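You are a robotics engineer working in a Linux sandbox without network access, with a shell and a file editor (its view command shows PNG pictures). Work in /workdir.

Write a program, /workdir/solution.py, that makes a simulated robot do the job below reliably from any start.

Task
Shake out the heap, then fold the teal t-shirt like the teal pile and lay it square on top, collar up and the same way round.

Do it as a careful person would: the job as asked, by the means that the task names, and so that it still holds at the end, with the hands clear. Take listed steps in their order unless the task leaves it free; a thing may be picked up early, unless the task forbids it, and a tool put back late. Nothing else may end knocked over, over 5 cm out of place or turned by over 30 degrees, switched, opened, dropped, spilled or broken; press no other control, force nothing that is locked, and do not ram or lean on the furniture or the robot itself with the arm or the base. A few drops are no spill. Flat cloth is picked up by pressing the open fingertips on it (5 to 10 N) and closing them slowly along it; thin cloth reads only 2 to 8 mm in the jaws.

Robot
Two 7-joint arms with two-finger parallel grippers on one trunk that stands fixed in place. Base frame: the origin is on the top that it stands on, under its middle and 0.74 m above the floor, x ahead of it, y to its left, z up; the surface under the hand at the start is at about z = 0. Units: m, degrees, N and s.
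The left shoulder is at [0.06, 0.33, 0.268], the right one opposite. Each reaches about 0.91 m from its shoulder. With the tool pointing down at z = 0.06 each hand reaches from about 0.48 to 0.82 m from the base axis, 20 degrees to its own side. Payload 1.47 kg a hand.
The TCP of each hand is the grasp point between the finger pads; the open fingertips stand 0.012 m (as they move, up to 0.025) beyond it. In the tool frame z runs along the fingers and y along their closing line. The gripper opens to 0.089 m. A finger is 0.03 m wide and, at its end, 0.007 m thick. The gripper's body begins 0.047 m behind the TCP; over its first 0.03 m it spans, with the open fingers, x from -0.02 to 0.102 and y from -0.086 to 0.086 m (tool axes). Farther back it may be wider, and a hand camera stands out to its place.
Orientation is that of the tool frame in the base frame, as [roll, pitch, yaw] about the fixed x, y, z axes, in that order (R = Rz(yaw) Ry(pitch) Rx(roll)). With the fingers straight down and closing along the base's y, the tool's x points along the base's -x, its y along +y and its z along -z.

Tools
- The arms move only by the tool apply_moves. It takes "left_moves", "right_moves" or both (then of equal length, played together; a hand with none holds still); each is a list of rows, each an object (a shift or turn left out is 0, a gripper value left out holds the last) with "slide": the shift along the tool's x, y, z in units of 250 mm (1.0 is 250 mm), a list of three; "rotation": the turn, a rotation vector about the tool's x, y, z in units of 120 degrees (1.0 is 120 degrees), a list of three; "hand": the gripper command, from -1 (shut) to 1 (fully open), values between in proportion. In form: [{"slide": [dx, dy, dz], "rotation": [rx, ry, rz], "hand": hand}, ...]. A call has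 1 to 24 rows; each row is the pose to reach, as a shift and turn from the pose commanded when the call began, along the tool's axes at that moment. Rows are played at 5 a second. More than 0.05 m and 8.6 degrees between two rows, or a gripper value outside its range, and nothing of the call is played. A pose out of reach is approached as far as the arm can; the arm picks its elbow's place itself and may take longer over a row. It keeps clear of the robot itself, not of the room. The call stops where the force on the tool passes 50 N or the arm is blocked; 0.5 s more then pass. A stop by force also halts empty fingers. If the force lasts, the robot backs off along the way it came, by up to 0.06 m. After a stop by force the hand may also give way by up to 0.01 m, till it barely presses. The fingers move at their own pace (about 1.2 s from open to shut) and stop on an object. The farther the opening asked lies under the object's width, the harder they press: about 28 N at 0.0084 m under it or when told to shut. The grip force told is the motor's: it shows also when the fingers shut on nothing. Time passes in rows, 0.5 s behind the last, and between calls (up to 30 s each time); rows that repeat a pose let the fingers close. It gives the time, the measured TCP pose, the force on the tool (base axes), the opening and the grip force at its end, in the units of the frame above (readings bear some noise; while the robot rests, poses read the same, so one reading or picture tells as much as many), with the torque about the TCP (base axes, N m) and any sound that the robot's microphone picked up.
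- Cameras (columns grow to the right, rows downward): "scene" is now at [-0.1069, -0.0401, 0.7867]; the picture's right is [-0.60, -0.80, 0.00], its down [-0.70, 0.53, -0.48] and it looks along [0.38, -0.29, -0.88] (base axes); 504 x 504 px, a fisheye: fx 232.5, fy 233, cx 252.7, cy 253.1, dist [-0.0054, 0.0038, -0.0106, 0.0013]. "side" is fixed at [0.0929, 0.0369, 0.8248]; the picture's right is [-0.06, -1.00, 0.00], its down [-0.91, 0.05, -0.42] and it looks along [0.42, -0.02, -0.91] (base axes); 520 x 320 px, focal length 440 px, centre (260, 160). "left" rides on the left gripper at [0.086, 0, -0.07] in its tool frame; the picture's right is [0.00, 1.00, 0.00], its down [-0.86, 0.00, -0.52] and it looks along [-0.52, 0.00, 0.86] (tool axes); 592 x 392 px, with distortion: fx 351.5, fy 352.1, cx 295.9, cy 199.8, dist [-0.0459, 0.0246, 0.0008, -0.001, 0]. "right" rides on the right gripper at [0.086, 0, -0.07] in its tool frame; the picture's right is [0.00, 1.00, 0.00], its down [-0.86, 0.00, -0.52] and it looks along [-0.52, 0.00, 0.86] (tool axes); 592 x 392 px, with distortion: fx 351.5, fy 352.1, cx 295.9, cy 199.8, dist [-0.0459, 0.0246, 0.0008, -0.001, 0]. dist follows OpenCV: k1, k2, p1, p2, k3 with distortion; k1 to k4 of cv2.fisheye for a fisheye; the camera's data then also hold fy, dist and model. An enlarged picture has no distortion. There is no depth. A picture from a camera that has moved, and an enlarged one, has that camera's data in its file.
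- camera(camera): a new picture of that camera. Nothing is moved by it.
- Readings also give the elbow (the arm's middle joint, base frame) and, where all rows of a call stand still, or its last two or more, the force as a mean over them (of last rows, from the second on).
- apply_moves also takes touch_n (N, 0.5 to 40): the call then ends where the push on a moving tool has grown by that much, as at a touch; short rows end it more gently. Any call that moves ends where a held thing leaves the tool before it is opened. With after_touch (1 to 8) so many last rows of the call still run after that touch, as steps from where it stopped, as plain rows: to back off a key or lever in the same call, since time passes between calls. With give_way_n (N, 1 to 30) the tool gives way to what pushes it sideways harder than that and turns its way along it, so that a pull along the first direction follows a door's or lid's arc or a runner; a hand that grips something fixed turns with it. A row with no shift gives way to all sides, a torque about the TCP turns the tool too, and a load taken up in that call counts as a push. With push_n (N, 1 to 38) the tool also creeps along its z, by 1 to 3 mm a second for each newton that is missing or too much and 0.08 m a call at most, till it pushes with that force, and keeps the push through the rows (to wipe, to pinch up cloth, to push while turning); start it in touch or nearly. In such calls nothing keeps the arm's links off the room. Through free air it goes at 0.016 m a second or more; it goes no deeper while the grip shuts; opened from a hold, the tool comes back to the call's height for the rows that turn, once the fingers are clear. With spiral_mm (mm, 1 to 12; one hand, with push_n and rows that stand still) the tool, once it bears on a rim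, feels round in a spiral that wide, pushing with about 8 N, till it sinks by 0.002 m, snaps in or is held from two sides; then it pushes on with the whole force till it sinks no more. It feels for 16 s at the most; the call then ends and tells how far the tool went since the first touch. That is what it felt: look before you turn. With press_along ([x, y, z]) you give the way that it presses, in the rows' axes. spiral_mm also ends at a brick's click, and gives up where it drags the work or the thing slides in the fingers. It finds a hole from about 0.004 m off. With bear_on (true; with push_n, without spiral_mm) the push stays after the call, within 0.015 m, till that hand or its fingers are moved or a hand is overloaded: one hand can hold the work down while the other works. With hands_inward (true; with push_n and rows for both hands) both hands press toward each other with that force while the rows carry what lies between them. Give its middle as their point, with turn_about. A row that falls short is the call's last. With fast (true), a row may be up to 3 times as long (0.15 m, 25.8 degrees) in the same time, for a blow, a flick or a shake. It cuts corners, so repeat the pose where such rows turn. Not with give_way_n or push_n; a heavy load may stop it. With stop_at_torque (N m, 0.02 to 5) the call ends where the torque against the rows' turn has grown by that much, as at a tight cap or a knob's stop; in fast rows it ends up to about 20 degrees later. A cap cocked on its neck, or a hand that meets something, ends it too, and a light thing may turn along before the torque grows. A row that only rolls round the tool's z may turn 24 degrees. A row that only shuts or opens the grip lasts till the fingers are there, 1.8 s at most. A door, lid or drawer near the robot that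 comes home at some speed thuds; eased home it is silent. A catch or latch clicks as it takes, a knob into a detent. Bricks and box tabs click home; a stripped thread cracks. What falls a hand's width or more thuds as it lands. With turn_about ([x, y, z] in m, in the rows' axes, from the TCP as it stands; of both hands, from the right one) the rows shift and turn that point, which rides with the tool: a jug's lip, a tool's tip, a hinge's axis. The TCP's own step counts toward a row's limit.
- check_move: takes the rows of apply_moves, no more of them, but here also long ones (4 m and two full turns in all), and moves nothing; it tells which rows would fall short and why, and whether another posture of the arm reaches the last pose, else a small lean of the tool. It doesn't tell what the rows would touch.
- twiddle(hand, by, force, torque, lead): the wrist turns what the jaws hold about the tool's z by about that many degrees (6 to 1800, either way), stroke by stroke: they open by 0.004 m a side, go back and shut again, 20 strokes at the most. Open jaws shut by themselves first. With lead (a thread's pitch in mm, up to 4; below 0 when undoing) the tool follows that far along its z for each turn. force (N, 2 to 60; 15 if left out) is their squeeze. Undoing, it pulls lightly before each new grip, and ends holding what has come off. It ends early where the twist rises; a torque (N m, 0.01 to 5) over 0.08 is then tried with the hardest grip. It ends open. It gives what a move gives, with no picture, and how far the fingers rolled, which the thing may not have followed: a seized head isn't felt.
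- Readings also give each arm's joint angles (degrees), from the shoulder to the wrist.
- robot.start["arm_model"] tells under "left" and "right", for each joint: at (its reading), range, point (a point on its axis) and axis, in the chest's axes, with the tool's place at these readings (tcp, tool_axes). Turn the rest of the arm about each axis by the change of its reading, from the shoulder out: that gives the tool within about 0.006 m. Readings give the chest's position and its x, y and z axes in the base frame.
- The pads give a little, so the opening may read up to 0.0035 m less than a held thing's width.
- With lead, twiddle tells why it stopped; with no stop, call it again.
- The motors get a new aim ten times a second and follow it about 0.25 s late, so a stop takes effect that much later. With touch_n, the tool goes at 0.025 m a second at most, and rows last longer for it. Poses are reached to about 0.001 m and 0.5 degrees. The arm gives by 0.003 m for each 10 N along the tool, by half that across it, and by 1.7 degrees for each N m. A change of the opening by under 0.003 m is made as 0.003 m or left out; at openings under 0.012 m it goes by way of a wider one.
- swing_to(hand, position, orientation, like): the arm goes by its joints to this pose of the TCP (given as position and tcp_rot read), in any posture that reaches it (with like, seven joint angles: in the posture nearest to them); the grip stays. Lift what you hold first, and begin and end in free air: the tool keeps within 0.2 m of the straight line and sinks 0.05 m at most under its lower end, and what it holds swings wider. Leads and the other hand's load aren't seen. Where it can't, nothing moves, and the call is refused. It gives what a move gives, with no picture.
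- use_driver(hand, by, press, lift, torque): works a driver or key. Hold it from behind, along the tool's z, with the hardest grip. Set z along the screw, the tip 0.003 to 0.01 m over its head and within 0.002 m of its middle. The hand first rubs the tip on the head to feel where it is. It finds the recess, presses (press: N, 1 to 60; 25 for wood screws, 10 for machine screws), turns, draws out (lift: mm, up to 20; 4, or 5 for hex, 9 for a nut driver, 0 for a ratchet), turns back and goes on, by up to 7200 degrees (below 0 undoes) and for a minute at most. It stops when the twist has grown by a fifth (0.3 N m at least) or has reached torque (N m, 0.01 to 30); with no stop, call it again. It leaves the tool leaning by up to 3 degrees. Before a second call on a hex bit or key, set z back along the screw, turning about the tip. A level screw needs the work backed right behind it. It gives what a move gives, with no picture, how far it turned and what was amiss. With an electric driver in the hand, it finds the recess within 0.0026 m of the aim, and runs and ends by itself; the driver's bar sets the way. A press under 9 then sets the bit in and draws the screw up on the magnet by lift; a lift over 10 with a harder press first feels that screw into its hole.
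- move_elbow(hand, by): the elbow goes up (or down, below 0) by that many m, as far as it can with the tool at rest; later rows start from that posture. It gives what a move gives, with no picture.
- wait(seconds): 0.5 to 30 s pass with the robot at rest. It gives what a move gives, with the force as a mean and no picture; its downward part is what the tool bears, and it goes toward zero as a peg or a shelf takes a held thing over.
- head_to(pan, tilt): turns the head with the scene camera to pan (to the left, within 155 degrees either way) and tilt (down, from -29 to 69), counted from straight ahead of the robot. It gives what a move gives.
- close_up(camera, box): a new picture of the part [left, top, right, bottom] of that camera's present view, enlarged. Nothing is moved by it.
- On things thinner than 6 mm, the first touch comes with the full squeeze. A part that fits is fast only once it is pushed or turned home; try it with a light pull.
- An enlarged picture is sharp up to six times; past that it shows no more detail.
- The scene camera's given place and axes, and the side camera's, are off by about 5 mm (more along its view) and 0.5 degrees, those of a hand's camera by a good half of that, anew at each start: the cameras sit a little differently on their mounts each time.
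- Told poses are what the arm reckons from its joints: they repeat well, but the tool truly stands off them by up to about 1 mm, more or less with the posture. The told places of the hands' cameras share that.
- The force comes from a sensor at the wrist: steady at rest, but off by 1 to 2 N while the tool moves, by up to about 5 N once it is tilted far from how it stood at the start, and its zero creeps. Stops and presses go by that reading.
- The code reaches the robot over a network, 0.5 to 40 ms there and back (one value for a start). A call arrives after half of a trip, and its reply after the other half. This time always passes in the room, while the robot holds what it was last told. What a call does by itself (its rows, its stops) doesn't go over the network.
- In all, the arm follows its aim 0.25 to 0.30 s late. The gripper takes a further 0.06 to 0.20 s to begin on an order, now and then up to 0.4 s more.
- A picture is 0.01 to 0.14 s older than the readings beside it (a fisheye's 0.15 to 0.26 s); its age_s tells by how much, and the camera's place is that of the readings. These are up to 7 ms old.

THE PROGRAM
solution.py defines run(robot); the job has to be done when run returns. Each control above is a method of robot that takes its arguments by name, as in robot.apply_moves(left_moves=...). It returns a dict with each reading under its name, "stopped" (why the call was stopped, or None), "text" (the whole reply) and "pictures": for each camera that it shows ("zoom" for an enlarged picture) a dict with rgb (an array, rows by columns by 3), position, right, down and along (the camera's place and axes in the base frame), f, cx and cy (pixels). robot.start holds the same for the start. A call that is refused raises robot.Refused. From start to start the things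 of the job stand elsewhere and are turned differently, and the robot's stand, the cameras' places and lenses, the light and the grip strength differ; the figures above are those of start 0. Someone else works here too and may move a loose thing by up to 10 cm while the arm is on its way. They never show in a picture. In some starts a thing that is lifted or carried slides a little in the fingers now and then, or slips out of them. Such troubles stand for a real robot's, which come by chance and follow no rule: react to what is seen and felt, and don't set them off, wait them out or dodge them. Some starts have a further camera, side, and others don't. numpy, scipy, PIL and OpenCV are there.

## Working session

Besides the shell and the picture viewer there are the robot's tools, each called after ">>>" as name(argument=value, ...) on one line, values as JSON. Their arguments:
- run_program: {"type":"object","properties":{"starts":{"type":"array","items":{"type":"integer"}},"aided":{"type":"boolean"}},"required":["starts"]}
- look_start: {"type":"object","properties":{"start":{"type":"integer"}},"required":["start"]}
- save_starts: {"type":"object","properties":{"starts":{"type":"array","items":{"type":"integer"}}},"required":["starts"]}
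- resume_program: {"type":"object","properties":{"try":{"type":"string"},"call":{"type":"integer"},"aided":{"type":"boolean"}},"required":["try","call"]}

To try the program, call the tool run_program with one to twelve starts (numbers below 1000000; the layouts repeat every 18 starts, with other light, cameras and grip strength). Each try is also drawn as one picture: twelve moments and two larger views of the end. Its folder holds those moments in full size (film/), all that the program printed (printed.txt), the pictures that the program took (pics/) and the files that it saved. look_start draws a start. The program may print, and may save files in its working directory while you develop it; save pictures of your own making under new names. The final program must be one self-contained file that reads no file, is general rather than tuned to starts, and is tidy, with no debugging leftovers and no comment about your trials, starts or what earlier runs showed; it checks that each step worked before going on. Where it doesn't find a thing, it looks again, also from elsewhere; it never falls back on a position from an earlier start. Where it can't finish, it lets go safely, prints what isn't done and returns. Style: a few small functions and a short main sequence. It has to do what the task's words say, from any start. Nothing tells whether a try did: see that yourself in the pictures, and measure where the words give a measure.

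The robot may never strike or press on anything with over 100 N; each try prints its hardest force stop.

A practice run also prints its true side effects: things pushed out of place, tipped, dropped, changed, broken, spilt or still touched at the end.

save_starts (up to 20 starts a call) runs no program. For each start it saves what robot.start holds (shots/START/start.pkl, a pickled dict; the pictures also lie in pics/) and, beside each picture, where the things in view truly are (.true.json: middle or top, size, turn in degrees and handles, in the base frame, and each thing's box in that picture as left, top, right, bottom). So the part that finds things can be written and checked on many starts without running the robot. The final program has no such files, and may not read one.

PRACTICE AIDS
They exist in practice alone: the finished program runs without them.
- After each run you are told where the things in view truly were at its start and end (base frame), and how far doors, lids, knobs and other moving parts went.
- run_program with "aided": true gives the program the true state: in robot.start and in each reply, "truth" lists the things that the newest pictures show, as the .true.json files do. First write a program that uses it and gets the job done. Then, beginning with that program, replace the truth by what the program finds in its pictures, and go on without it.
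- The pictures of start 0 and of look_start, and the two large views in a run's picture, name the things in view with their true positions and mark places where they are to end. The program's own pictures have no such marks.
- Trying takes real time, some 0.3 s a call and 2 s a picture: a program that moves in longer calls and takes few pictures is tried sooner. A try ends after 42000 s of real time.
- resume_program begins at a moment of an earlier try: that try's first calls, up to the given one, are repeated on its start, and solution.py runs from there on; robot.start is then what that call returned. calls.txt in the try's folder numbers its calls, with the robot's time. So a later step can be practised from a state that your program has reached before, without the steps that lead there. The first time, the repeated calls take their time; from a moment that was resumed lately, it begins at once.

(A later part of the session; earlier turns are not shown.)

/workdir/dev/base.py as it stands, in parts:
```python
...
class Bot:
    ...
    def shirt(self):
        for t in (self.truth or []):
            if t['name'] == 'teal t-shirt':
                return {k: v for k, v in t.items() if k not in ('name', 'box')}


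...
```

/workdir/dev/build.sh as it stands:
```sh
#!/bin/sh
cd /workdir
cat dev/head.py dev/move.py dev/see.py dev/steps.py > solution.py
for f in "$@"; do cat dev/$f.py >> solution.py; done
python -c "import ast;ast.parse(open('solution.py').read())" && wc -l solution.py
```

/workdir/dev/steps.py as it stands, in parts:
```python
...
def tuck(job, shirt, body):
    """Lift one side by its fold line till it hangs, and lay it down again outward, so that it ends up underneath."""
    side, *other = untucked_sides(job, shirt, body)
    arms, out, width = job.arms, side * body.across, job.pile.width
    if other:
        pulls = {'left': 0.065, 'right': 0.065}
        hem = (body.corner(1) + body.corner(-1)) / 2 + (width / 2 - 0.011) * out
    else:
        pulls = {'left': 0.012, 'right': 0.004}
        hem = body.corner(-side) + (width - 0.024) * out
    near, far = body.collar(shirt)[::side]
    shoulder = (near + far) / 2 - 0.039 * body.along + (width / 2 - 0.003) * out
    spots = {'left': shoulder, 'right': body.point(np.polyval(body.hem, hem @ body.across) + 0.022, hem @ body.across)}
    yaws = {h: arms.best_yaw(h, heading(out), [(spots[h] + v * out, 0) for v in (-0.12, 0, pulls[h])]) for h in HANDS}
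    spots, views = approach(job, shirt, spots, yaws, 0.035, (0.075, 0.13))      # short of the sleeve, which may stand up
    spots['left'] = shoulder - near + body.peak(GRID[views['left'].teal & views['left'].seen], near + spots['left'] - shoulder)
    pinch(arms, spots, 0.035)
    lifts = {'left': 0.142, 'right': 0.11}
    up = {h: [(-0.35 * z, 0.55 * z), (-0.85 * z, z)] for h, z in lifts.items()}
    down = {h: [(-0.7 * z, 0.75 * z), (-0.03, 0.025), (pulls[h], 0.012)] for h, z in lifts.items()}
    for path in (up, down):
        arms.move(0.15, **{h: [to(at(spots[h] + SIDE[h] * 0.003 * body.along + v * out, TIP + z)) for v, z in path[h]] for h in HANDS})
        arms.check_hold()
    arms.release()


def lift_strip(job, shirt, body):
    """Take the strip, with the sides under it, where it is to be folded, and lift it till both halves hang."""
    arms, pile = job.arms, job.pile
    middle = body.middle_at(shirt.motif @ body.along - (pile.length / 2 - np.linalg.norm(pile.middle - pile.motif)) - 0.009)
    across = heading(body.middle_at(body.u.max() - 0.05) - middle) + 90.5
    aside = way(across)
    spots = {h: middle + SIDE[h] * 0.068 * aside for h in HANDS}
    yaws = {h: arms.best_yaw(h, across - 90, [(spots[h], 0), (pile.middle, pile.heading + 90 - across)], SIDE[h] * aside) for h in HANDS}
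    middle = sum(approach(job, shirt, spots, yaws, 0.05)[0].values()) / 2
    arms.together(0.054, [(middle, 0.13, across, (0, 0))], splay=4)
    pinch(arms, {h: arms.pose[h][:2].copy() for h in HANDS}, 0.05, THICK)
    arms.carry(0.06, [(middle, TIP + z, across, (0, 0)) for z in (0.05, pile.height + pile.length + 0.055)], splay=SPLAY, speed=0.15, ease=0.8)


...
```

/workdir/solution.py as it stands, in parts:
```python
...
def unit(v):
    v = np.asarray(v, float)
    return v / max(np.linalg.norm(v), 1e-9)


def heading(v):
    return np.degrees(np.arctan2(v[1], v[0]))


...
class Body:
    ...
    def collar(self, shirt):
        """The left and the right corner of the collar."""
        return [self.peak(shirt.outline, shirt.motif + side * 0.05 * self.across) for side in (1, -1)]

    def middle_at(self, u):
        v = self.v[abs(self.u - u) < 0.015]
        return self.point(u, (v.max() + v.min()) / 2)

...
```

>>> run_program(starts=[500004,500005,500006,500007,500008,500009,500010,500011,500012,500013,500014,500015])

```text
start 500004: the program ran to its end; ended at 162 s after 99 calls; force stops 0; side effects: none; picture: runs/032_start500004/film.png
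truly, at the start (base frame, m): teal t-shirt middle [0.441, -0.067, 0.032], its own corners (two of the hem, then the upper outer ends) [[0.445, -0.146, 0.001], [0.436, -0.074, 0.001], [0.539, -0.018, 0.001], [0.364, -0.122, 0.001]], the middle of its top edge [0.463, 0.017, 0.005], 21% lying open; folded teal t-shirt middle [0.304, 0.184, 0.031], turned -110.0 degrees; folded teal t-shirt middle [0.303, 0.19, 0.01], turned -113.0 degrees; storm peg middle [0.36, 0.37, 0.008], turned -82.0 degrees; storm peg middle [0.42, 0.37, 0.008], turned -100.0 degrees; laundry tray middle [0.619, 0.245, 0.03], turned -90.0 degrees; peg tin middle [0.25, 0.37, 0.02], turned -90.0 degrees
truly, at the end (base frame, m): teal t-shirt middle [0.295, 0.19, 0.056], its own corners (two of the hem, then the upper outer ends) [[0.401, 0.196, 0.05], [0.348, 0.135, 0.057], [0.307, 0.135, 0.061], [0.331, 0.169, 0.055]], the middle of its top edge [0.404, 0.165, 0.043], 27% lying open; folded orange shorts middle [0.329, -0.624, 0.024], turned -89.0 degrees; storm peg middle [0.36, 0.37, 0.008], turned -82.0 degrees; folded orange shorts middle [0.309, -0.627, 0.008], turned -91.0 degrees; peg tin middle [0.25, 0.37, 0.02], turned -90.0 degrees; storm peg middle [0.42, 0.37, 0.008], turned -100.0 degrees; folded teal t-shirt middle [0.304, 0.184, 0.031], turned -110.0 degrees; folded teal t-shirt middle [0.303, 0.19, 0.01], turned -113.0 degrees; orange shorts middle [0.613, -0.6, 0.038], its own corners (two of the hem, then the upper outer ends) [[0.568, -0.589, 0.005], [0.577, -0.719, 0.005], [0.681, -0.718, 0.01], [0.707, -0.57, 0.006]], the middle of its top edge [0.634, -0.675, 0.005], 18% lying open; laundry tray middle [0.62, -0.62, 0.03], turned -90.0 degrees; laundry tray middle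 [0.619, 0.245, 0.03], turned -90.0 degrees
The shirt lies folded on the pile.

start 500005: the program ran to its end; ended at 174 s after 99 calls; force stops 0; side effects: none; picture: runs/032_start500005/film.png
truly, at the start (base frame, m): teal t-shirt middle [0.441, 0.033, 0.032], its own corners (two of the hem, then the upper outer ends) [[0.445, -0.046, 0.001], [0.436, 0.026, 0.001], [0.539, 0.082, 0.001], [0.364, -0.022, 0.001]], the middle of its top edge [0.463, 0.117, 0.005], 21% lying open; folded teal t-shirt middle [0.319, 0.274, 0.031], turned -91.0 degrees; folded teal t-shirt middle [0.318, 0.276, 0.01], turned -93.0 degrees; storm peg middle [0.36, 0.47, 0.008], turned -82.0 degrees; storm peg middle [0.42, 0.47, 0.008], turned -100.0 degrees; peg tin middle [0.25, 0.47, 0.02], turned -90.0 degrees
truly, at the end (base frame, m): teal t-shirt middle [0.312, 0.277, 0.056], its own corners (two of the hem, then the upper outer ends) [[0.411, 0.308, 0.05], [0.395, 0.222, 0.052], [0.35, 0.253, 0.062], [0.364, 0.281, 0.048]], the middle of its top edge [0.421, 0.281, 0.043], 27% lying open; folded orange shorts middle [0.329, -0.524, 0.024], turned -89.0 degrees; folded orange shorts middle [0.31, -0.527, 0.008], turned -91.0 degrees; storm peg middle [0.36, 0.47, 0.008], turned -82.0 degrees; peg tin middle [0.25, 0.47, 0.02], turned -90.0 degrees; folded teal t-shirt middle [0.319, 0.274, 0.031], turned -91.0 degrees; storm peg middle [0.42, 0.47, 0.008], turned -100.0 degrees; folded teal t-shirt middle [0.318, 0.276, 0.01], turned -93.0 degrees; orange shorts middle [0.614, -0.499, 0.038], its own corners (two of the hem, then the upper outer ends) [[0.568, -0.489, 0.005], [0.577, -0.619, 0.005], [0.682, -0.617, 0.01], [0.707, -0.469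, 0.006]], the middle of its top edge [0.634, -0.575, 0.005], 18% lying open; laundry tray middle [0.597, 0.339, 0.03], turned -88.0 degrees; laundry tray middle [0.62, -0.52, 0.03], turned -90.0 degrees
The shirt lies folded on the pile.

start 500006: the program ran to its end; ended at 168 s after 99 calls; force stops 0; side effects: none; picture: runs/032_start500006/film.png
truly, at the start (base frame, m): teal t-shirt middle [0.441, -0.067, 0.032], its own corners (two of the hem, then the upper outer ends) [[0.445, -0.146, 0.001], [0.436, -0.074, 0.001], [0.539, -0.018, 0.001], [0.364, -0.122, 0.001]], the middle of its top edge [0.463, 0.017, 0.005], 21% lying open; folded teal t-shirt middle [0.328, 0.176, 0.031], turned -85.0 degrees; folded teal t-shirt middle [0.328, 0.182, 0.01], turned -87.0 degrees; storm peg middle [0.36, 0.37, 0.008], turned -82.0 degrees; storm peg middle [0.42, 0.37, 0.008], turned -100.0 degrees; laundry tray middle [0.62, 0.26, 0.03], turned -90.0 degrees; peg tin middle [0.25, 0.37, 0.02], turned -90.0 degrees
truly, at the end (base frame, m): teal t-shirt middle [0.322, 0.173, 0.054], its own corners (two of the hem, then the upper outer ends) [[0.413, 0.249, 0.051], [0.421, 0.115, 0.05], [0.384, 0.18, 0.052], [0.356, 0.206, 0.047]], the middle of its top edge [0.429, 0.181, 0.043], 30% lying open; folded orange shorts middle [0.329, -0.624, 0.024], turned -89.0 degrees; folded orange shorts middle [0.309, -0.627, 0.008], turned -91.0 degrees; storm peg middle [0.36, 0.37, 0.008], turned -82.0 degrees; peg tin middle [0.25, 0.37, 0.02], turned -90.0 degrees; storm peg middle [0.42, 0.37, 0.008], turned -100.0 degrees; folded teal t-shirt middle [0.328, 0.176, 0.031], turned -85.0 degrees; folded teal t-shirt middle [0.328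, 0.182, 0.01], turned -87.0 degrees; orange shorts middle [0.613, -0.6, 0.038], its own corners (two of the hem, then the upper outer ends) [[0.568, -0.589, 0.005], [0.577, -0.719, 0.005], [0.681, -0.718, 0.01], [0.707, -0.57, 0.006]], the middle of its top edge [0.634, -0.675, 0.005], 18% lying open; laundry tray middle [0.62, -0.62, 0.03], turned -90.0 degrees; laundry tray middle [0.62, 0.26, 0.03], turned -90.0 degrees
The shirt lies folded on the pile.

start 500007: the program ran to its end; ended at 153 s after 97 calls; force stops 0; side effects: none; picture: runs/032_start500007/film.png
truly, at the start (base frame, m): teal t-shirt middle [0.459, -0.073, 0.032], its own corners (two of the hem, then the upper outer ends) [[0.455, 0.006, 0.001], [0.464, -0.066, 0.001], [0.361, -0.123, 0.001], [0.536, -0.018, 0.001]], the middle of its top edge [0.437, -0.157, 0.005], 20% lying open; folded teal t-shirt middle [0.306, 0.182, 0.031], turned -103.0 degrees; folded teal t-shirt middle [0.304, 0.184, 0.01], turned -105.0 degrees; storm peg middle [0.36, 0.37, 0.008], turned -82.0 degrees; storm peg middle [0.42, 0.37, 0.008], turned -100.0 degrees; laundry tray middle [0.61, 0.212, 0.03], turned -91.0 degrees; peg tin middle [0.25, 0.37, 0.02], turned -90.0 degrees
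truly, at the end (base frame, m): teal t-shirt middle [0.297, 0.183, 0.057], its own corners (two of the hem, then the upper outer ends) [[0.36, 0.195, 0.063], [0.364, 0.124, 0.048], [0.327, 0.16, 0.058], [0.329, 0.196, 0.062]], the middle of its top edge [0.406, 0.161, 0.043], 28% lying open; folded orange shorts middle [0.329, -0.624, 0.024], turned -89.0 degrees; folded orange shorts middle [0.309, -0.627, 0.008], turned -91.0 degrees; storm peg middle [0.36, 0.37, 0.008], turned -82.0 degrees; peg tin middle [0.25, 0.37, 0.02], turned -90.0 degrees; storm peg middle [0.42, 0.37, 0.008], turned -100.0 degrees; folded teal t-shirt middle [0.306, 0.182, 0.031], turned -103.0 degrees; folded teal t-shirt middle [0.304, 0.184, 0.01], turned -105.0 degrees; orange shorts middle [0.613, -0.6, 0.038], its own corners (two of the hem, then the upper outer ends) [[0.568, -0.589, 0.005], [0.577, -0.719, 0.005], [0.681, -0.718, 0.01], [0.707, -0.57, 0.006]], the middle of its top edge [0.634, -0.675, 0.005], 18% lying open; laundry tray middle [0.62, -0.62, 0.03], turned -90.0 degrees
The shirt lies folded on the pile.

start 500008: the program ran to its end; ended at 170 s after 98 calls; force stops 0; side effects: none; picture: runs/032_start500008/film.png
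truly, at the start (base frame, m): teal t-shirt middle [0.441, -0.067, 0.032], its own corners (two of the hem, then the upper outer ends) [[0.445, -0.146, 0.001], [0.436, -0.074, 0.001], [0.539, -0.018, 0.001], [0.364, -0.122, 0.001]], the middle of its top edge [0.463, 0.017, 0.005], 21% lying open; folded teal t-shirt middle [0.325, 0.172, 0.031], turned -97.0 degrees; folded teal t-shirt middle [0.323, 0.169, 0.01], turned -100.0 degrees; laundry tray middle [0.61, 0.237, 0.03], turned -92.0 degrees; storm peg middle [0.36, 0.37, 0.008], turned -82.0 degrees; storm peg middle [0.42, 0.37, 0.008], turned -100.0 degrees
truly, at the end (base frame, m): teal t-shirt middle [0.32, 0.173, 0.057], its own corners (two of the hem, then the upper outer ends) [[0.415, 0.219, 0.046], [0.385, 0.115, 0.056], [0.363, 0.135, 0.067], [0.351, 0.167, 0.056]], the middle of its top edge [0.431, 0.157, 0.043], 28% lying open; folded orange shorts middle [0.329, -0.624, 0.024], turned -89.0 degrees; storm peg middle [0.36, 0.37, 0.008], turned -82.0 degrees; folded orange shorts middle [0.309, -0.627, 0.008], turned -91.0 degrees; peg tin middle [0.25, 0.37, 0.02], turned -90.0 degrees; storm peg middle [0.42, 0.37, 0.008], turned -100.0 degrees; folded teal t-shirt middle [0.325, 0.172, 0.031], turned -97.0 degrees; folded teal t-shirt middle [0.323, 0.169, 0.01], turned -100.0 degrees; orange shorts middle [0.613, -0.6, 0.038], its own corners (two of the hem, then the upper outer ends) [[0.568, -0.589, 0.005], [0.577, -0.719, 0.005], [0.681, -0.718, 0.01], [0.707, -0.57, 0.006]], the middle of its top edge [0.634, -0.675, 0.005], 18% lying open; laundry tray middle [0.62, -0.62, 0.03], turned -90.0 degrees; laundry tray middle [0.61, 0.237, 0.03], turned -92.0 degrees
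The shirt lies folded on the pile.

start 500009: the program ran to its end; ended at 170 s after 99 calls; force stops 0; side effects: none; picture: runs/032_start500009/film.png
truly, at the start (base frame, m): teal t-shirt middle [0.441, -0.067, 0.032], its own corners (two of the hem, then the upper outer ends) [[0.445, -0.146, 0.001], [0.436, -0.074, 0.001], [0.539, -0.018, 0.001], [0.364, -0.122, 0.001]], the middle of its top edge [0.463, 0.017, 0.005], 21% lying open; laundry tray middle [0.61, 0.256, 0.03], turned -89.0 degrees; folded teal t-shirt middle [0.288, 0.194, 0.031], turned -97.0 degrees; folded teal t-shirt middle [0.287, 0.191, 0.01], turned -100.0 degrees; storm peg middle [0.42, 0.37, 0.008], turned -100.0 degrees; storm peg middle [0.36, 0.37, 0.008], turned -82.0 degrees
truly, at the end (base frame, m): teal t-shirt middle [0.281, 0.195, 0.056], its own corners (two of the hem, then the upper outer ends) [[0.367, 0.227, 0.052], [0.361, 0.128, 0.045], [0.313, 0.17, 0.053], [0.334, 0.19, 0.075]], the middle of its top edge [0.389, 0.168, 0.043], 29% lying open; folded orange shorts middle [0.329, -0.624, 0.024], turned -89.0 degrees; storm peg middle [0.36, 0.37, 0.008], turned -82.0 degrees; folded orange shorts middle [0.309, -0.627, 0.008], turned -91.0 degrees; peg tin middle [0.25, 0.37, 0.02], turned -90.0 degrees; storm peg middle [0.42, 0.37, 0.008], turned -100.0 degrees; folded teal t-shirt middle [0.288, 0.194, 0.031], turned -97.0 degrees; folded teal t-shirt middle [0.287, 0.191, 0.01], turned -100.0 degrees; orange shorts middle [0.613, -0.6, 0.038], its own corners (two of the hem, then the upper outer ends) [[0.568, -0.589, 0.005], [0.577, -0.719, 0.005], [0.681, -0.718, 0.01], [0.707, -0.57, 0.006]], the middle of its top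 edge [0.634, -0.675, 0.005], 18% lying open; laundry tray middle [0.62, -0.62, 0.03], turned -90.0 degrees; laundry tray middle [0.61, 0.256, 0.03], turned -89.0 degrees
The shirt lies folded on the pile.

start 500010: the program ran to its end; ended at 170 s after 98 calls; force stops 0; side effects: none; picture: runs/032_start500010/film.png
truly, at the start (base frame, m): teal t-shirt middle [0.391, -0.017, 0.032], its own corners (two of the hem, then the upper outer ends) [[0.395, -0.096, 0.001], [0.386, -0.024, 0.001], [0.489, 0.032, 0.001], [0.314, -0.072, 0.001]], the middle of its top edge [0.413, 0.067, 0.005], 21% lying open; folded teal t-shirt middle [0.293, 0.237, 0.031], turned -76.0 degrees; folded teal t-shirt middle [0.292, 0.246, 0.01], turned -78.0 degrees; storm peg middle [0.37, 0.42, 0.008], turned -100.0 degrees; laundry tray middle [0.57, 0.31, 0.03], turned -90.0 degrees; storm peg middle [0.31, 0.42, 0.008], turned -82.0 degrees; folded orange shorts middle [0.279, -0.574, 0.024], turned -89.0 degrees; orange shorts middle [0.563, -0.55, 0.038], its own corners (two of the hem, then the upper outer ends) [[0.518, -0.539, 0.005], [0.527, -0.669, 0.005], [0.631, -0.668, 0.01], [0.657, -0.52, 0.006]], the middle of its top edge [0.584, -0.625, 0.005], 18% lying open; folded orange shorts middle [0.259, -0.577, 0.008], turned -91.0 degrees
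truly, at the end (base frame, m): teal t-shirt middle [0.282, 0.227, 0.058], its own corners (two of the hem, then the upper outer ends) [[0.347, 0.294, 0.045], [0.384, 0.176, 0.059], [0.337, 0.223, 0.062], [0.317, 0.265, 0.064]], the middle of its top edge [0.388, 0.262, 0.043], 27% lying open; folded orange shorts middle [0.279, -0.574, 0.024], turned -89.0 degrees; storm peg middle [0.31, 0.42, 0.008], turned -82.0 degrees; storm peg middle [0.37, 0.42, 0.008], turned -100.0 degrees; folded orange shorts middle [0.259, -0.577, 0.008], turned -91.0 degrees; peg tin middle [0.2, 0.42, 0.02], turned -90.0 degrees; folded teal t-shirt middle [0.293, 0.237, 0.031], turned -76.0 degrees; folded teal t-shirt middle [0.292, 0.246, 0.01], turned -78.0 degrees; orange shorts middle [0.563, -0.55, 0.038], its own corners (two of the hem, then the upper outer ends) [[0.518, -0.539, 0.005], [0.527, -0.669, 0.005], [0.631, -0.668, 0.01], [0.657, -0.52, 0.006]], the middle of its top edge [0.584, -0.625, 0.005], 18% lying open; laundry tray middle [0.57, -0.57, 0.03], turned -90.0 degrees; laundry tray middle [0.57, 0.31, 0.03], turned -90.0 degrees
The shirt lies folded on the pile.

start 500011: the program ran to its end; ended at 164 s after 99 calls; force stops 0; side effects: none; picture: runs/032_start500011/film.png
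truly, at the start (base frame, m): teal t-shirt middle [0.441, 0.033, 0.032], its own corners (two of the hem, then the upper outer ends) [[0.445, -0.046, 0.001], [0.436, 0.026, 0.001], [0.539, 0.082, 0.001], [0.364, -0.022, 0.001]], the middle of its top edge [0.463, 0.117, 0.005], 21% lying open; folded teal t-shirt middle [0.284, 0.28, 0.031], turned -94.0 degrees; folded teal t-shirt middle [0.283, 0.279, 0.01], turned -97.0 degrees; laundry tray middle [0.6, 0.337, 0.03], turned -88.0 degrees; storm peg middle [0.42, 0.47, 0.008], turned -100.0 degrees; storm peg middle [0.36, 0.47, 0.008], turned -82.0 degrees; peg tin middle [0.25, 0.47, 0.02], turned -90.0 degrees
truly, at the end (base frame, m): teal t-shirt middle [0.279, 0.276, 0.056], its own corners (two of the hem, then the upper outer ends) [[0.366, 0.32, 0.05], [0.372, 0.239, 0.048], [0.317, 0.277, 0.054], [0.318, 0.302, 0.051]], the middle of its top edge [0.384, 0.254, 0.043], 28% lying open; folded orange shorts middle [0.329, -0.524, 0.024], turned -89.0 degrees; folded orange shorts middle [0.309, -0.527, 0.008], turned -91.0 degrees; storm peg middle [0.36, 0.47, 0.008], turned -82.0 degrees; peg tin middle [0.25, 0.47, 0.02], turned -90.0 degrees; folded teal t-shirt middle [0.284, 0.28, 0.031], turned -94.0 degrees; storm peg middle [0.42, 0.47, 0.008], turned -100.0 degrees; folded teal t-shirt middle [0.283, 0.279, 0.01], turned -97.0 degrees; orange shorts middle [0.613, -0.5, 0.038], its own corners (two of the hem, then the upper outer ends) [[0.568, -0.489, 0.005], [0.577, -0.619, 0.005], [0.681, -0.618, 0.01], [0.707, -0.47, 0.006]], the middle of its top edge [0.634, -0.575, 0.005], 18% lying open; laundry tray middle [0.6, 0.337, 0.03], turned -88.0 degrees; laundry tray middle [0.62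, -0.52, 0.03], turned -90.0 degrees
The shirt lies folded on the pile.

start 500012: the program ran to its end; ended at 163 s after 99 calls; force stops 0; side effects: none; picture: runs/032_start500012/film.png
truly, at the start (base frame, m): teal t-shirt middle [0.441, -0.067, 0.032], its own corners (two of the hem, then the upper outer ends) [[0.445, -0.146, 0.001], [0.436, -0.074, 0.001], [0.539, -0.018, 0.001], [0.364, -0.122, 0.001]], the middle of its top edge [0.463, 0.017, 0.005], 21% lying open; folded teal t-shirt middle [0.302, 0.167, 0.031], turned -69.0 degrees; folded teal t-shirt middle [0.3, 0.171, 0.01], turned -71.0 degrees; laundry tray middle [0.603, 0.247, 0.03], turned -93.0 degrees; storm peg middle [0.36, 0.37, 0.008], turned -82.0 degrees; storm peg middle [0.42, 0.37, 0.008], turned -100.0 degrees; peg tin middle [0.25, 0.37, 0.02], turned -90.0 degrees
truly, at the end (base frame, m): teal t-shirt middle [0.294, 0.161, 0.057], its own corners (two of the hem, then the upper outer ends) [[0.361, 0.25, 0.048], [0.379, 0.163, 0.048], [0.355, 0.175, 0.052], [0.324, 0.183, 0.054]], the middle of its top edge [0.399, 0.194, 0.043], 28% lying open; folded orange shorts middle [0.329, -0.624, 0.024], turned -89.0 degrees; storm peg middle [0.36, 0.37, 0.008], turned -82.0 degrees; folded orange shorts middle [0.309, -0.627, 0.008], turned -91.0 degrees; peg tin middle [0.25, 0.37, 0.02], turned -90.0 degrees; storm peg middle [0.42, 0.37, 0.008], turned -100.0 degrees; folded teal t-shirt middle [0.302, 0.167, 0.031], turned -69.0 degrees; folded teal t-shirt middle [0.3, 0.171, 0.01], turned -71.0 degrees; orange shorts middle [0.613, -0.6, 0.038], its own corners (two of the hem, then the upper outer ends) [[0.568, -0.589, 0.005], [0.577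, -0.719, 0.005], [0.681, -0.718, 0.01], [0.707, -0.57, 0.006]], the middle of its top edge [0.634, -0.675, 0.005], 18% lying open; laundry tray middle [0.62, -0.62, 0.03], turned -90.0 degrees; laundry tray middle [0.603, 0.247, 0.03], turned -93.0 degrees
The shirt lies folded on the pile.

start 500013: the program ran to its end; ended at 174 s after 99 calls; force stops 0; side effects: none; picture: runs/032_start500013/film.png
truly, at the start (base frame, m): teal t-shirt middle [0.441, -0.067, 0.032], its own corners (two of the hem, then the upper outer ends) [[0.445, -0.146, 0.001], [0.436, -0.074, 0.001], [0.539, -0.018, 0.001], [0.364, -0.122, 0.001]], the middle of its top edge [0.463, 0.017, 0.005], 21% lying open; folded teal t-shirt middle [0.326, 0.198, 0.031], turned -89.0 degrees; folded teal t-shirt middle [0.325, 0.201, 0.01], turned -92.0 degrees; laundry tray middle [0.593, 0.233, 0.03], turned -88.0 degrees; storm peg middle [0.36, 0.37, 0.008], turned -82.0 degrees; storm peg middle [0.42, 0.37, 0.008], turned -100.0 degrees; peg tin middle [0.25, 0.37, 0.02], turned -90.0 degrees
truly, at the end (base frame, m): teal t-shirt middle [0.32, 0.198, 0.055], its own corners (two of the hem, then the upper outer ends) [[0.395, 0.239, 0.048], [0.412, 0.106, 0.051], [0.354, 0.188, 0.055], [0.387, 0.218, 0.055]], the middle of its top edge [0.432, 0.189, 0.043], 29% lying open; folded orange shorts middle [0.329, -0.624, 0.024], turned -89.0 degrees; storm peg middle [0.36, 0.37, 0.008], turned -82.0 degrees; folded orange shorts middle [0.309, -0.627, 0.008], turned -91.0 degrees; peg tin middle [0.25, 0.37, 0.02], turned -90.0 degrees; storm peg middle [0.42, 0.37, 0.008], turned -100.0 degrees; folded teal t-shirt middle [0.326, 0.198, 0.031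], turned -89.0 degrees; folded teal t-shirt middle [0.325, 0.201, 0.01], turned -92.0 degrees; orange shorts middle [0.613, -0.6, 0.038], its own corners (two of the hem, then the upper outer ends) [[0.568, -0.589, 0.005], [0.577, -0.719, 0.005], [0.681, -0.718, 0.01], [0.707, -0.57, 0.006]], the middle of its top edge [0.634, -0.675, 0.005], 18% lying open; laundry tray middle [0.62, -0.62, 0.03], turned -90.0 degrees; laundry tray middle [0.593, 0.233, 0.03], turned -88.0 degrees
The shirt lies folded on the pile.

start 500014: the program ran to its end; ended at 175 s after 99 calls; force stops 0; side effects: none; picture: runs/032_start500014/film.png
truly, at the start (base frame, m): teal t-shirt middle [0.441, -0.067, 0.032], its own corners (two of the hem, then the upper outer ends) [[0.445, -0.146, 0.001], [0.436, -0.074, 0.001], [0.539, -0.018, 0.001], [0.364, -0.122, 0.001]], the middle of its top edge [0.463, 0.017, 0.005], 21% lying open; folded teal t-shirt middle [0.344, 0.176, 0.031], turned -83.0 degrees; folded teal t-shirt middle [0.344, 0.184, 0.01], turned -85.0 degrees; storm peg middle [0.36, 0.37, 0.008], turned -82.0 degrees; storm peg middle [0.42, 0.37, 0.008], turned -100.0 degrees; laundry tray middle [0.615, 0.244, 0.03], turned -91.0 degrees; peg tin middle [0.25, 0.37, 0.02], turned -90.0 degrees
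truly, at the end (base frame, m): teal t-shirt middle [0.337, 0.173, 0.057], its own corners (two of the hem, then the upper outer ends) [[0.42, 0.23, 0.052], [0.4, 0.142, 0.062], [0.392, 0.156, 0.057], [0.379, 0.184, 0.053]], the middle of its top edge [0.448, 0.202, 0.043], 28% lying open; folded orange shorts middle [0.329, -0.624, 0.024], turned -89.0 degrees; storm peg middle [0.36, 0.37, 0.008], turned -82.0 degrees; folded orange shorts middle [0.309, -0.627, 0.008], turned -91.0 degrees; peg tin middle [0.25, 0.37, 0.02], turned -90.0 degrees; storm peg middle [0.42, 0.37, 0.008], turned -100.0 degrees; folded teal t-shirt middle [0.344, 0.176, 0.031], turned -83.0 degrees; folded teal t-shirt middle [0.344, 0.184, 0.01], turned -85.0 degrees; orange shorts middle [0.613, -0.6, 0.038], its own corners (two of the hem, then the upper outer ends) [[0.568, -0.589, 0.005], [0.577, -0.719, 0.005], [0.681, -0.718, 0.01], [0.707, -0.57, 0.006]], the middle of its top edge [0.634, -0.675, 0.005], 18% lying open; laundry tray middle [0.62, -0.62, 0.03], turned -90.0 degrees; laundry tray middle [0.615, 0.244, 0.03], turned -91.0 degrees
The shirt lies folded on the pile.

start 500015: the program ran to its end; ended at 166 s after 97 calls; force stops 0; side effects: none; picture: runs/032_start500015/film.png
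truly, at the start (base frame, m): teal t-shirt middle [0.459, -0.073, 0.032], its own corners (two of the hem, then the upper outer ends) [[0.455, 0.006, 0.001], [0.464, -0.066, 0.001], [0.361, -0.123, 0.001], [0.536, -0.018, 0.001]], the middle of its top edge [0.437, -0.157, 0.005], 20% lying open; folded teal t-shirt middle [0.324, 0.196, 0.031], turned -103.0 degrees; folded teal t-shirt middle [0.323, 0.197, 0.01], turned -106.0 degrees; storm peg middle [0.36, 0.37, 0.008], turned -82.0 degrees; storm peg middle [0.42, 0.37, 0.008], turned -100.0 degrees; laundry tray middle [0.607, 0.254, 0.03], turned -89.0 degrees; peg tin middle [0.25, 0.37, 0.02], turned -90.0 degrees
truly, at the end (base frame, m): teal t-shirt middle [0.319, 0.198, 0.055], its own corners (two of the hem, then the upper outer ends) [[0.411, 0.231, 0.047], [0.397, 0.125, 0.046], [0.356, 0.181, 0.054], [0.369, 0.216, 0.053]], the middle of its top edge [0.426, 0.168, 0.043], 28% lying open; folded orange shorts middle [0.329, -0.624, 0.024], turned -89.0 degrees; storm peg middle [0.36, 0.37, 0.008], turned -82.0 degrees; folded orange shorts middle [0.309, -0.627, 0.008], turned -91.0 degrees; peg tin middle [0.25, 0.37, 0.02], turned -90.0 degrees; storm peg middle [0.42, 0.37, 0.008], turned -100.0 degrees; folded teal t-shirt middle [0.324, 0.196, 0.031], turned -103.0 degrees; folded teal t-shirt middle [0.323, 0.197, 0.01], turned -106.0 degrees; orange shorts middle [0.613, -0.6, 0.038], its own corners (two of the hem, then the upper outer ends) [[0.568, -0.589, 0.005], [0.577, -0.719, 0.005], [0.681, -0.718, 0.01], [0.707, -0.57, 0.006]], the middle of its top edge [0.634, -0.675, 0.005], 18% lying open; laundry tray middle [0.62, -0.62, 0.03], turned -90.0 degrees; laundry tray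 middle [0.607, 0.254, 0.03], turned -89.0 degrees
The shirt lies folded on the pile.
```

```bash
cd /workdir && cmp solution.py tmp/solution_032.py && echo same && python dev/t20.py 032
```

```text
same
032_start500004 pile 213x177 u +112/-112 v far +102/-84 near +90/-78 box 225x184 turn +2.0 fill 0.90 print -3 +12
032_start500005 pile 214x176 u +119/-109 v far +100/-86 near +86/-84 box 228x186 turn +3.4 fill 0.90 print +1 +3
032_start500006 pile 214x179 u +116/-116 v far +101/-109 near +82/-91 box 230x208 turn +4.3 fill 0.85 print -5 -6
032_start500007 pile 211x176 u +116/-111 v far +92/-97 near +84/-86 box 226x189 turn +0.3 fill 0.89 print +1 +1
032_start500008 pile 217x179 u +119/-113 v far +100/-96 near +84/-83 box 231x195 turn +1.2 fill 0.87 print +2 +2
032_start500009 pile 214x176 u +117/-113 v far +99/-97 near +87/-82 box 228x197 turn -2.0 fill 0.87 print -1 +2
032_start500010 pile 217x179 u +117/-120 v far +88/-97 near +78/-93 box 238x185 turn +0.3 fill 0.87 print -7 -8
032_start500011 pile 210x174 u +112/-108 v far +90/-105 near +86/-86 box 218x195 turn -1.5 fill 0.89 print -1 -8
032_start500012 pile 217x180 u +114/-116 v far +92/-102 near +87/-89 box 230x194 turn -0.4 fill 0.90 print -4 -8
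032_start500013 pile 216x177 u +120/-112 v far +95/-106 near +90/-87 box 234x198 turn -3.5 fill 0.88 print +0 +4
032_start500014 pile 215x178 u +121/-113 v far +98/-94 near +80/-84 box 235x190 turn +5.3 fill 0.86 print -0 +1
032_start500015 pile 215x178 u +121/-112 v far +97/-95 near +87/-85 box 231x192 turn +0.7 fill 0.89 print +4 -2
```

View /workdir/tmp/v.png

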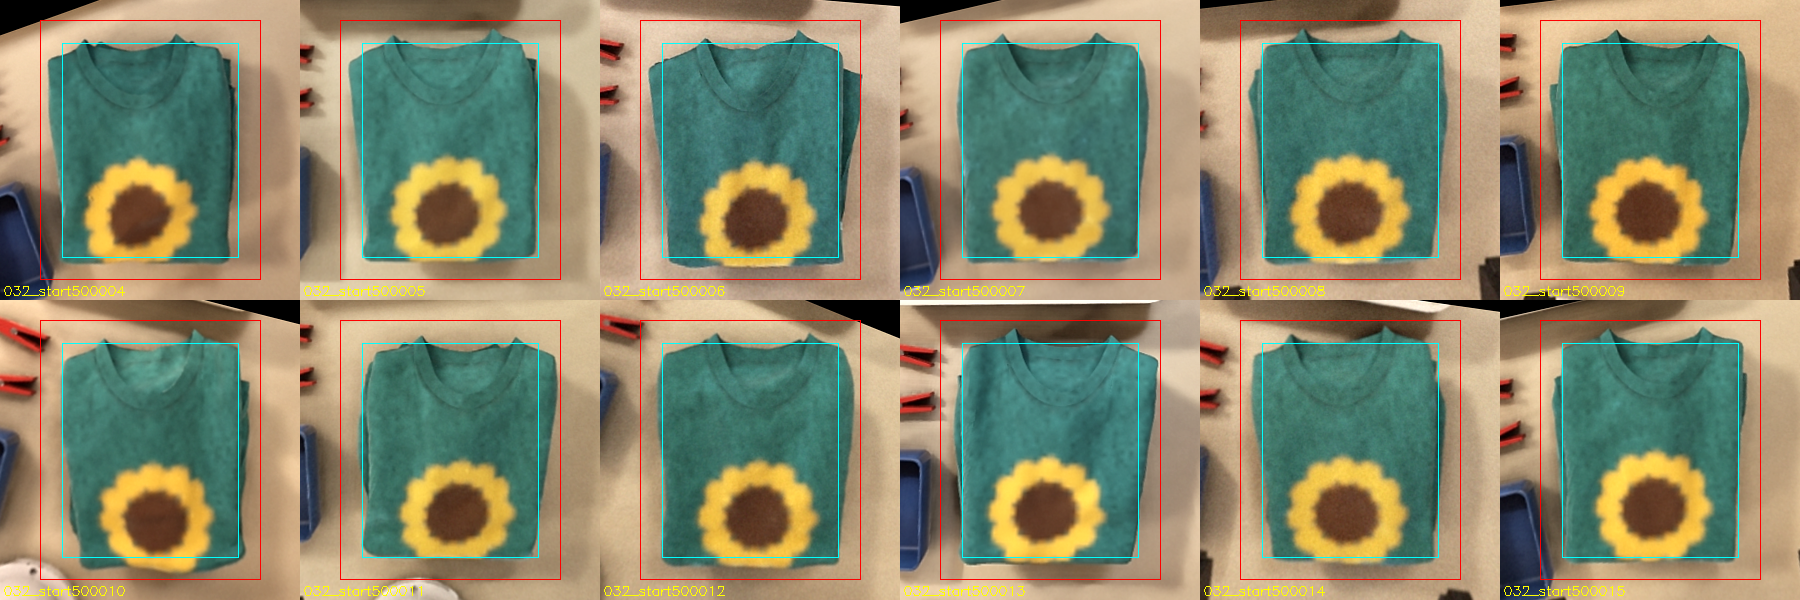

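```bash
cd /workdir && python dev/t28.py 032 && cp tmp/v.png tmp/v28.png; python dev/t31.py 032 | head -16
```

```text
032_start500004   one +79 +75 | strip sh +79/-91 mid +78/-89 fold +80/-80 gap 100 hem +82/-73 | final sh +87/-96 mid +85/-97 fold +79/-89 gap 84 off +108 +15 turn +0.9
032_start500005   one +79 +72 | strip sh +83/-84 mid +83/-83 fold +81/-78 gap 104 hem +81/-85 | final sh +95/-91 mid +92/-90 fold +83/-87 gap 99 off +115 +6 turn +0.8
032_start500006   one +77 +75 | strip sh +82/-81 mid +83/-77 fold +85/-73 gap 103 hem +90/-72 | final sh +103/-106 mid +99/-103 fold +88/-84 gap 94 off +111 -2 turn +1.4
032_start500007   one +79 +77 | strip sh +85/-94 mid +85/-87 fold +88/-78 gap 104 hem +97/-72 | final sh +90/-96 mid +91/-97 fold +83/-87 gap 96 off +113 +1 turn +0.0
032_start500008   one +80 +75 | strip sh +80/-81 mid +80/-79 fold +80/-77 gap 105 hem +87/-81 | final sh +102/-92 mid +96/-95 fold +81/-85 gap 100 off +116 -3 turn -1.6
032_start500009   one +78 +73 | strip sh +87/-84 mid +86/-82 fold +83/-81 gap 107 hem +77/-85 | final sh +106/-90 mid +101/-91 fold +82/-86 gap 95 off +113 -11 turn -4.6
032_start500010   one +78 +77 | strip sh +77/-87 mid +79/-83 fold +83/-78 gap 97 hem +86/-78 | final sh +90/-95 mid +91/-94 fold +80/-85 gap 92 off +111 -0 turn +2.1
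032_start500011   one +83 +74 | strip sh +87/-80 mid +87/-78 fold +85/-76 gap 102 hem +86/-78 | final sh +102/-89 mid +104/-88 fold +90/-80 gap 97 off +109 -20 turn -4.5
032_start500012   one +81 +78 | strip sh +87/-85 mid +88/-84 fold +91/-76 gap 109 hem +100/-67 | final sh +103/-91 mid +102/-91 fold +93/-83 gap 97 off +113 -13 turn -2.0
032_start500013   one +83 +75 | strip sh +87/-92 mid +87/-88 fold +86/-84 gap 100 hem +91/-88 | final sh +96/-99 mid +98/-98 fold +81/-92 gap 100 off +115 -11 turn -5.3
032_start500014   one +77 +72 | strip sh +79/-89 mid +78/-84 fold +82/-75 gap 98 hem +86/-75 | final sh +89/-96 mid +88/-102 fold +76/-87 gap 93 off +115 +11 turn +2.1
032_start500015   one +83 +74 | strip sh +86/-81 mid +85/-78 fold +86/-77 gap 101 hem +94/-78 | final sh +99/-90 mid +99/-87 fold +89/-83 gap 96 off +119 -6 turn -1.2
[80, 75, 83, -86, 83, -83, 84, -78, 102, 88, -78, 97, -94, 95, -94, 84, -86, 95, 113, -3, -1]
[2, 2, 4, 4, 4, 4, 3, 3, 3, 6, 6, 6, 5, 6, 5, 5, 3, 4, 3, 10, 3]
pile itself sh +87/-90 mid +88/-90 fold +87/-83 gap 92 off 106
032_start500004   +14.8   +0.9  +12.2   +2.4   -0.3   +1.4   -0.5   -1.6  -11.0 0.96
032_start500005    +5.5   +0.8   +2.8   +0.7   +0.4   +1.8   -0.5   +1.0   -7.2 0.86
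032_start500006    -1.8   +1.4   -6.1   +2.2   +3.7   +1.1   -0.5   -1.7   -8.1 0.82
032_start500007    +1.0   +0.0   +0.7   +3.6   -0.3   -1.0   -0.5   -2.5   -9.2 0.95
032_start500008    -2.9   -1.6   +1.9   +1.3   +1.2   +3.2   -0.5   -1.1   -9.0 0.89
032_start500009   -11.3   -4.6   +2.3   -0.2   +2.3   +0.1   -0.5   +1.2   -6.7 0.92
032_start500010    -0.3   +2.1   -7.7   +2.4   +1.1   -3.2   -0.5   -0.4   -6.6 0.88
032_start500011   -19.6   -4.5   -8.2   +0.6   +3.2   +0.2   -0.5   -0.4   -3.1 0.90
032_start500012   -12.7   -2.0   -8.4   +2.4   +1.9   -1.4   -0.5   -2.8   -8.5 0.90
032_start500013   -10.5   -5.3   +4.2   +1.3   -0.1   -2.8   -0.5   +0.1   -5.6 0.90
032_start500014   +10.6   +2.1   +0.8   +3.8   +0.3   -0.4   -0.5   -1.3   -9.4 0.90
032_start500015    -5.7   -1.2   -2.0   +1.4   +2.5   +0.2   -0.5   -2.1   -4.1 0.91
['off', 'turn', 'poff', 'skew', 'peaks', 'hem', 'colprint', 'lowaxis', 'shear', 'aspect']
[-2.8 -1.  -0.6  1.8  1.3 -0.1 -0.5 -1.  -7.4  0.9]
[9.6 2.5 5.9 1.2 1.3 1.8 0.  1.2 2.2 0. ]
[[ 1.    0.81  0.59  0.56 -0.61  0.26   nan -0.13 -0.73  0.09]
numpy/lib/_function_base_impl.py:3065: RuntimeWarning: invalid value encountered in divide
  c /= stddev[:, None]
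numpy/lib/_function_base_impl.py:3066: RuntimeWarning: invalid value encountered in divide
  c /= stddev[None, :]
```

View /workdir/runs/032_start500006/film.png

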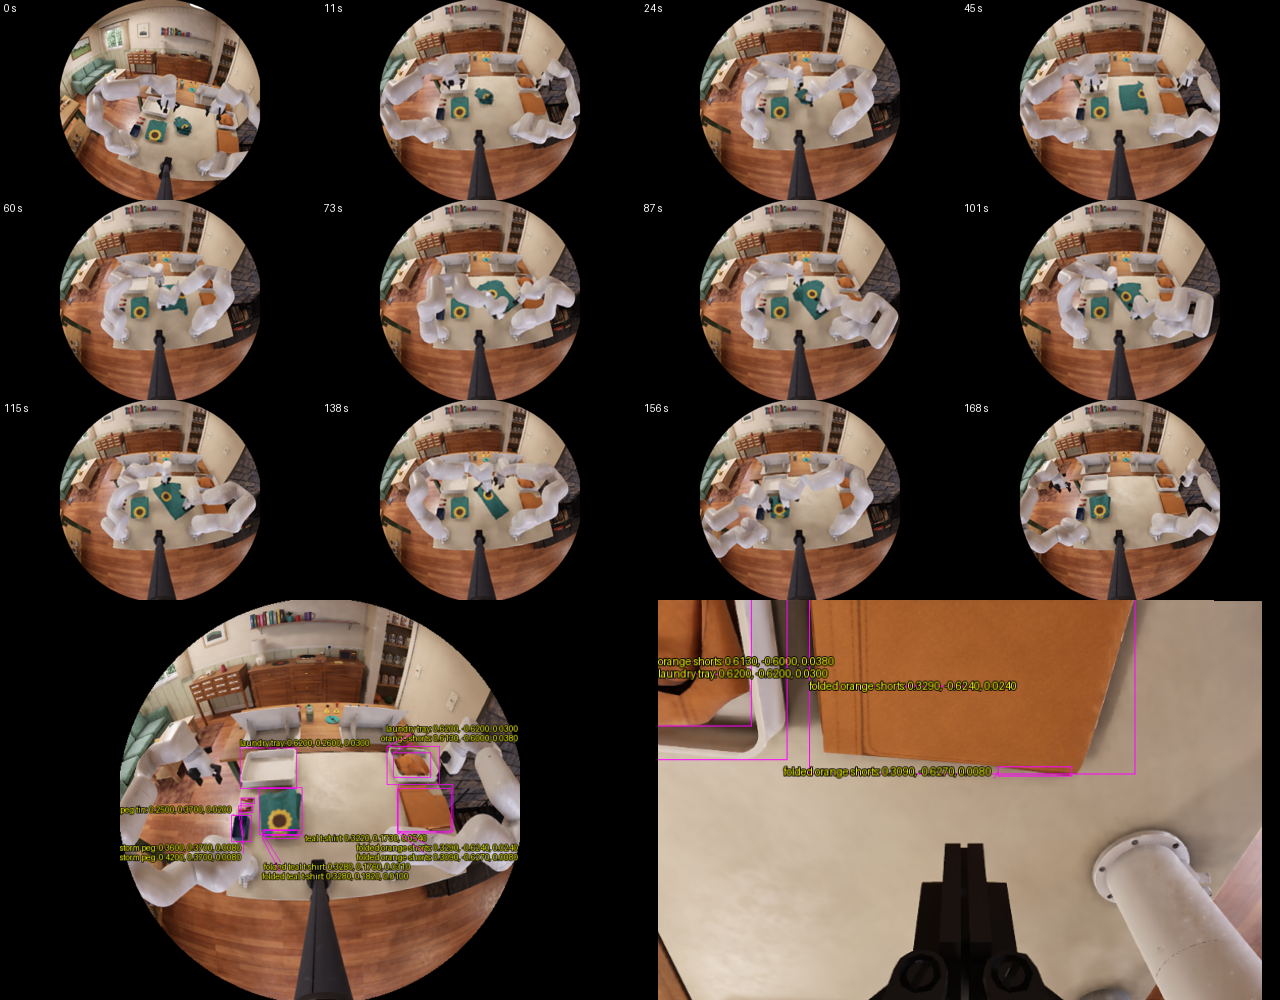

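```bash
cd /workdir && cp dev/steps.py tmp/steps_032.py && python - <<'E'
s=open('dev/steps.py').read()
def rep(a,b):
    global s
    assert s.count(a)==1,(a,s.count(a)); s=s.replace(a,b)
rep("np.linalg.norm(pile.middle - pile.motif)) - 0.009)","np.linalg.norm(pile.middle - pile.motif)) - 0.013)")
rep("    across = heading(body.middle_at(body.u.max() - 0.05) - middle) + 90.5\n",
    "    by_edges, by_collar = body.middle_at(body.u.max() - 0.05) - middle, sum(body.collar(shirt)) / 2 - shirt.motif\n"
    "    across = heading(unit(by_edges) + unit(by_collar)) + 90\n")
rep("(width / 2 - 0.003) * out","(width / 2 - 0.004) * out")
open('dev/steps.py','w').write(s)
E
diff tmp/steps_032.py dev/steps.py; dev/build.sh var wrap && timeout 500 python dev/smoke.py 2>&1 | tail -4 | cut -c1-150; dev/build.sh && cp solution.py tmp/solution_033.py
```

```text
252c252
<     shoulder = (near + far) / 2 - 0.039 * body.along + (width / 2 - 0.003) * out
---
>     shoulder = (near + far) / 2 - 0.039 * body.along + (width / 2 - 0.004) * out
270,271c270,272
<     middle = body.middle_at(shirt.motif @ body.along - (pile.length / 2 - np.linalg.norm(pile.middle - pile.motif)) - 0.009)
<     across = heading(body.middle_at(body.u.max() - 0.05) - middle) + 90.5
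---
>     middle = body.middle_at(shirt.motif @ body.along - (pile.length / 2 - np.linalg.norm(pile.middle - pile.motif)) - 0.013)
>     by_edges, by_collar = body.middle_at(body.u.max() - 0.05) - middle, sum(body.collar(shirt)) / 2 - shirt.motif
>     across = heading(unit(by_edges) + unit(by_collar)) + 90
928 solution.py
The shirt lies folded on the pile.
END neck [0.206, -0.3, 0.005] corners [[0.187, -0.319, 0.002], [0.292, -0.123, 0.004], [0.237, -0.104, 0.004], [0.105, -0.285, 0.008]] own [[0.188, -0

162.25000000000003 107
789 solution.py
```

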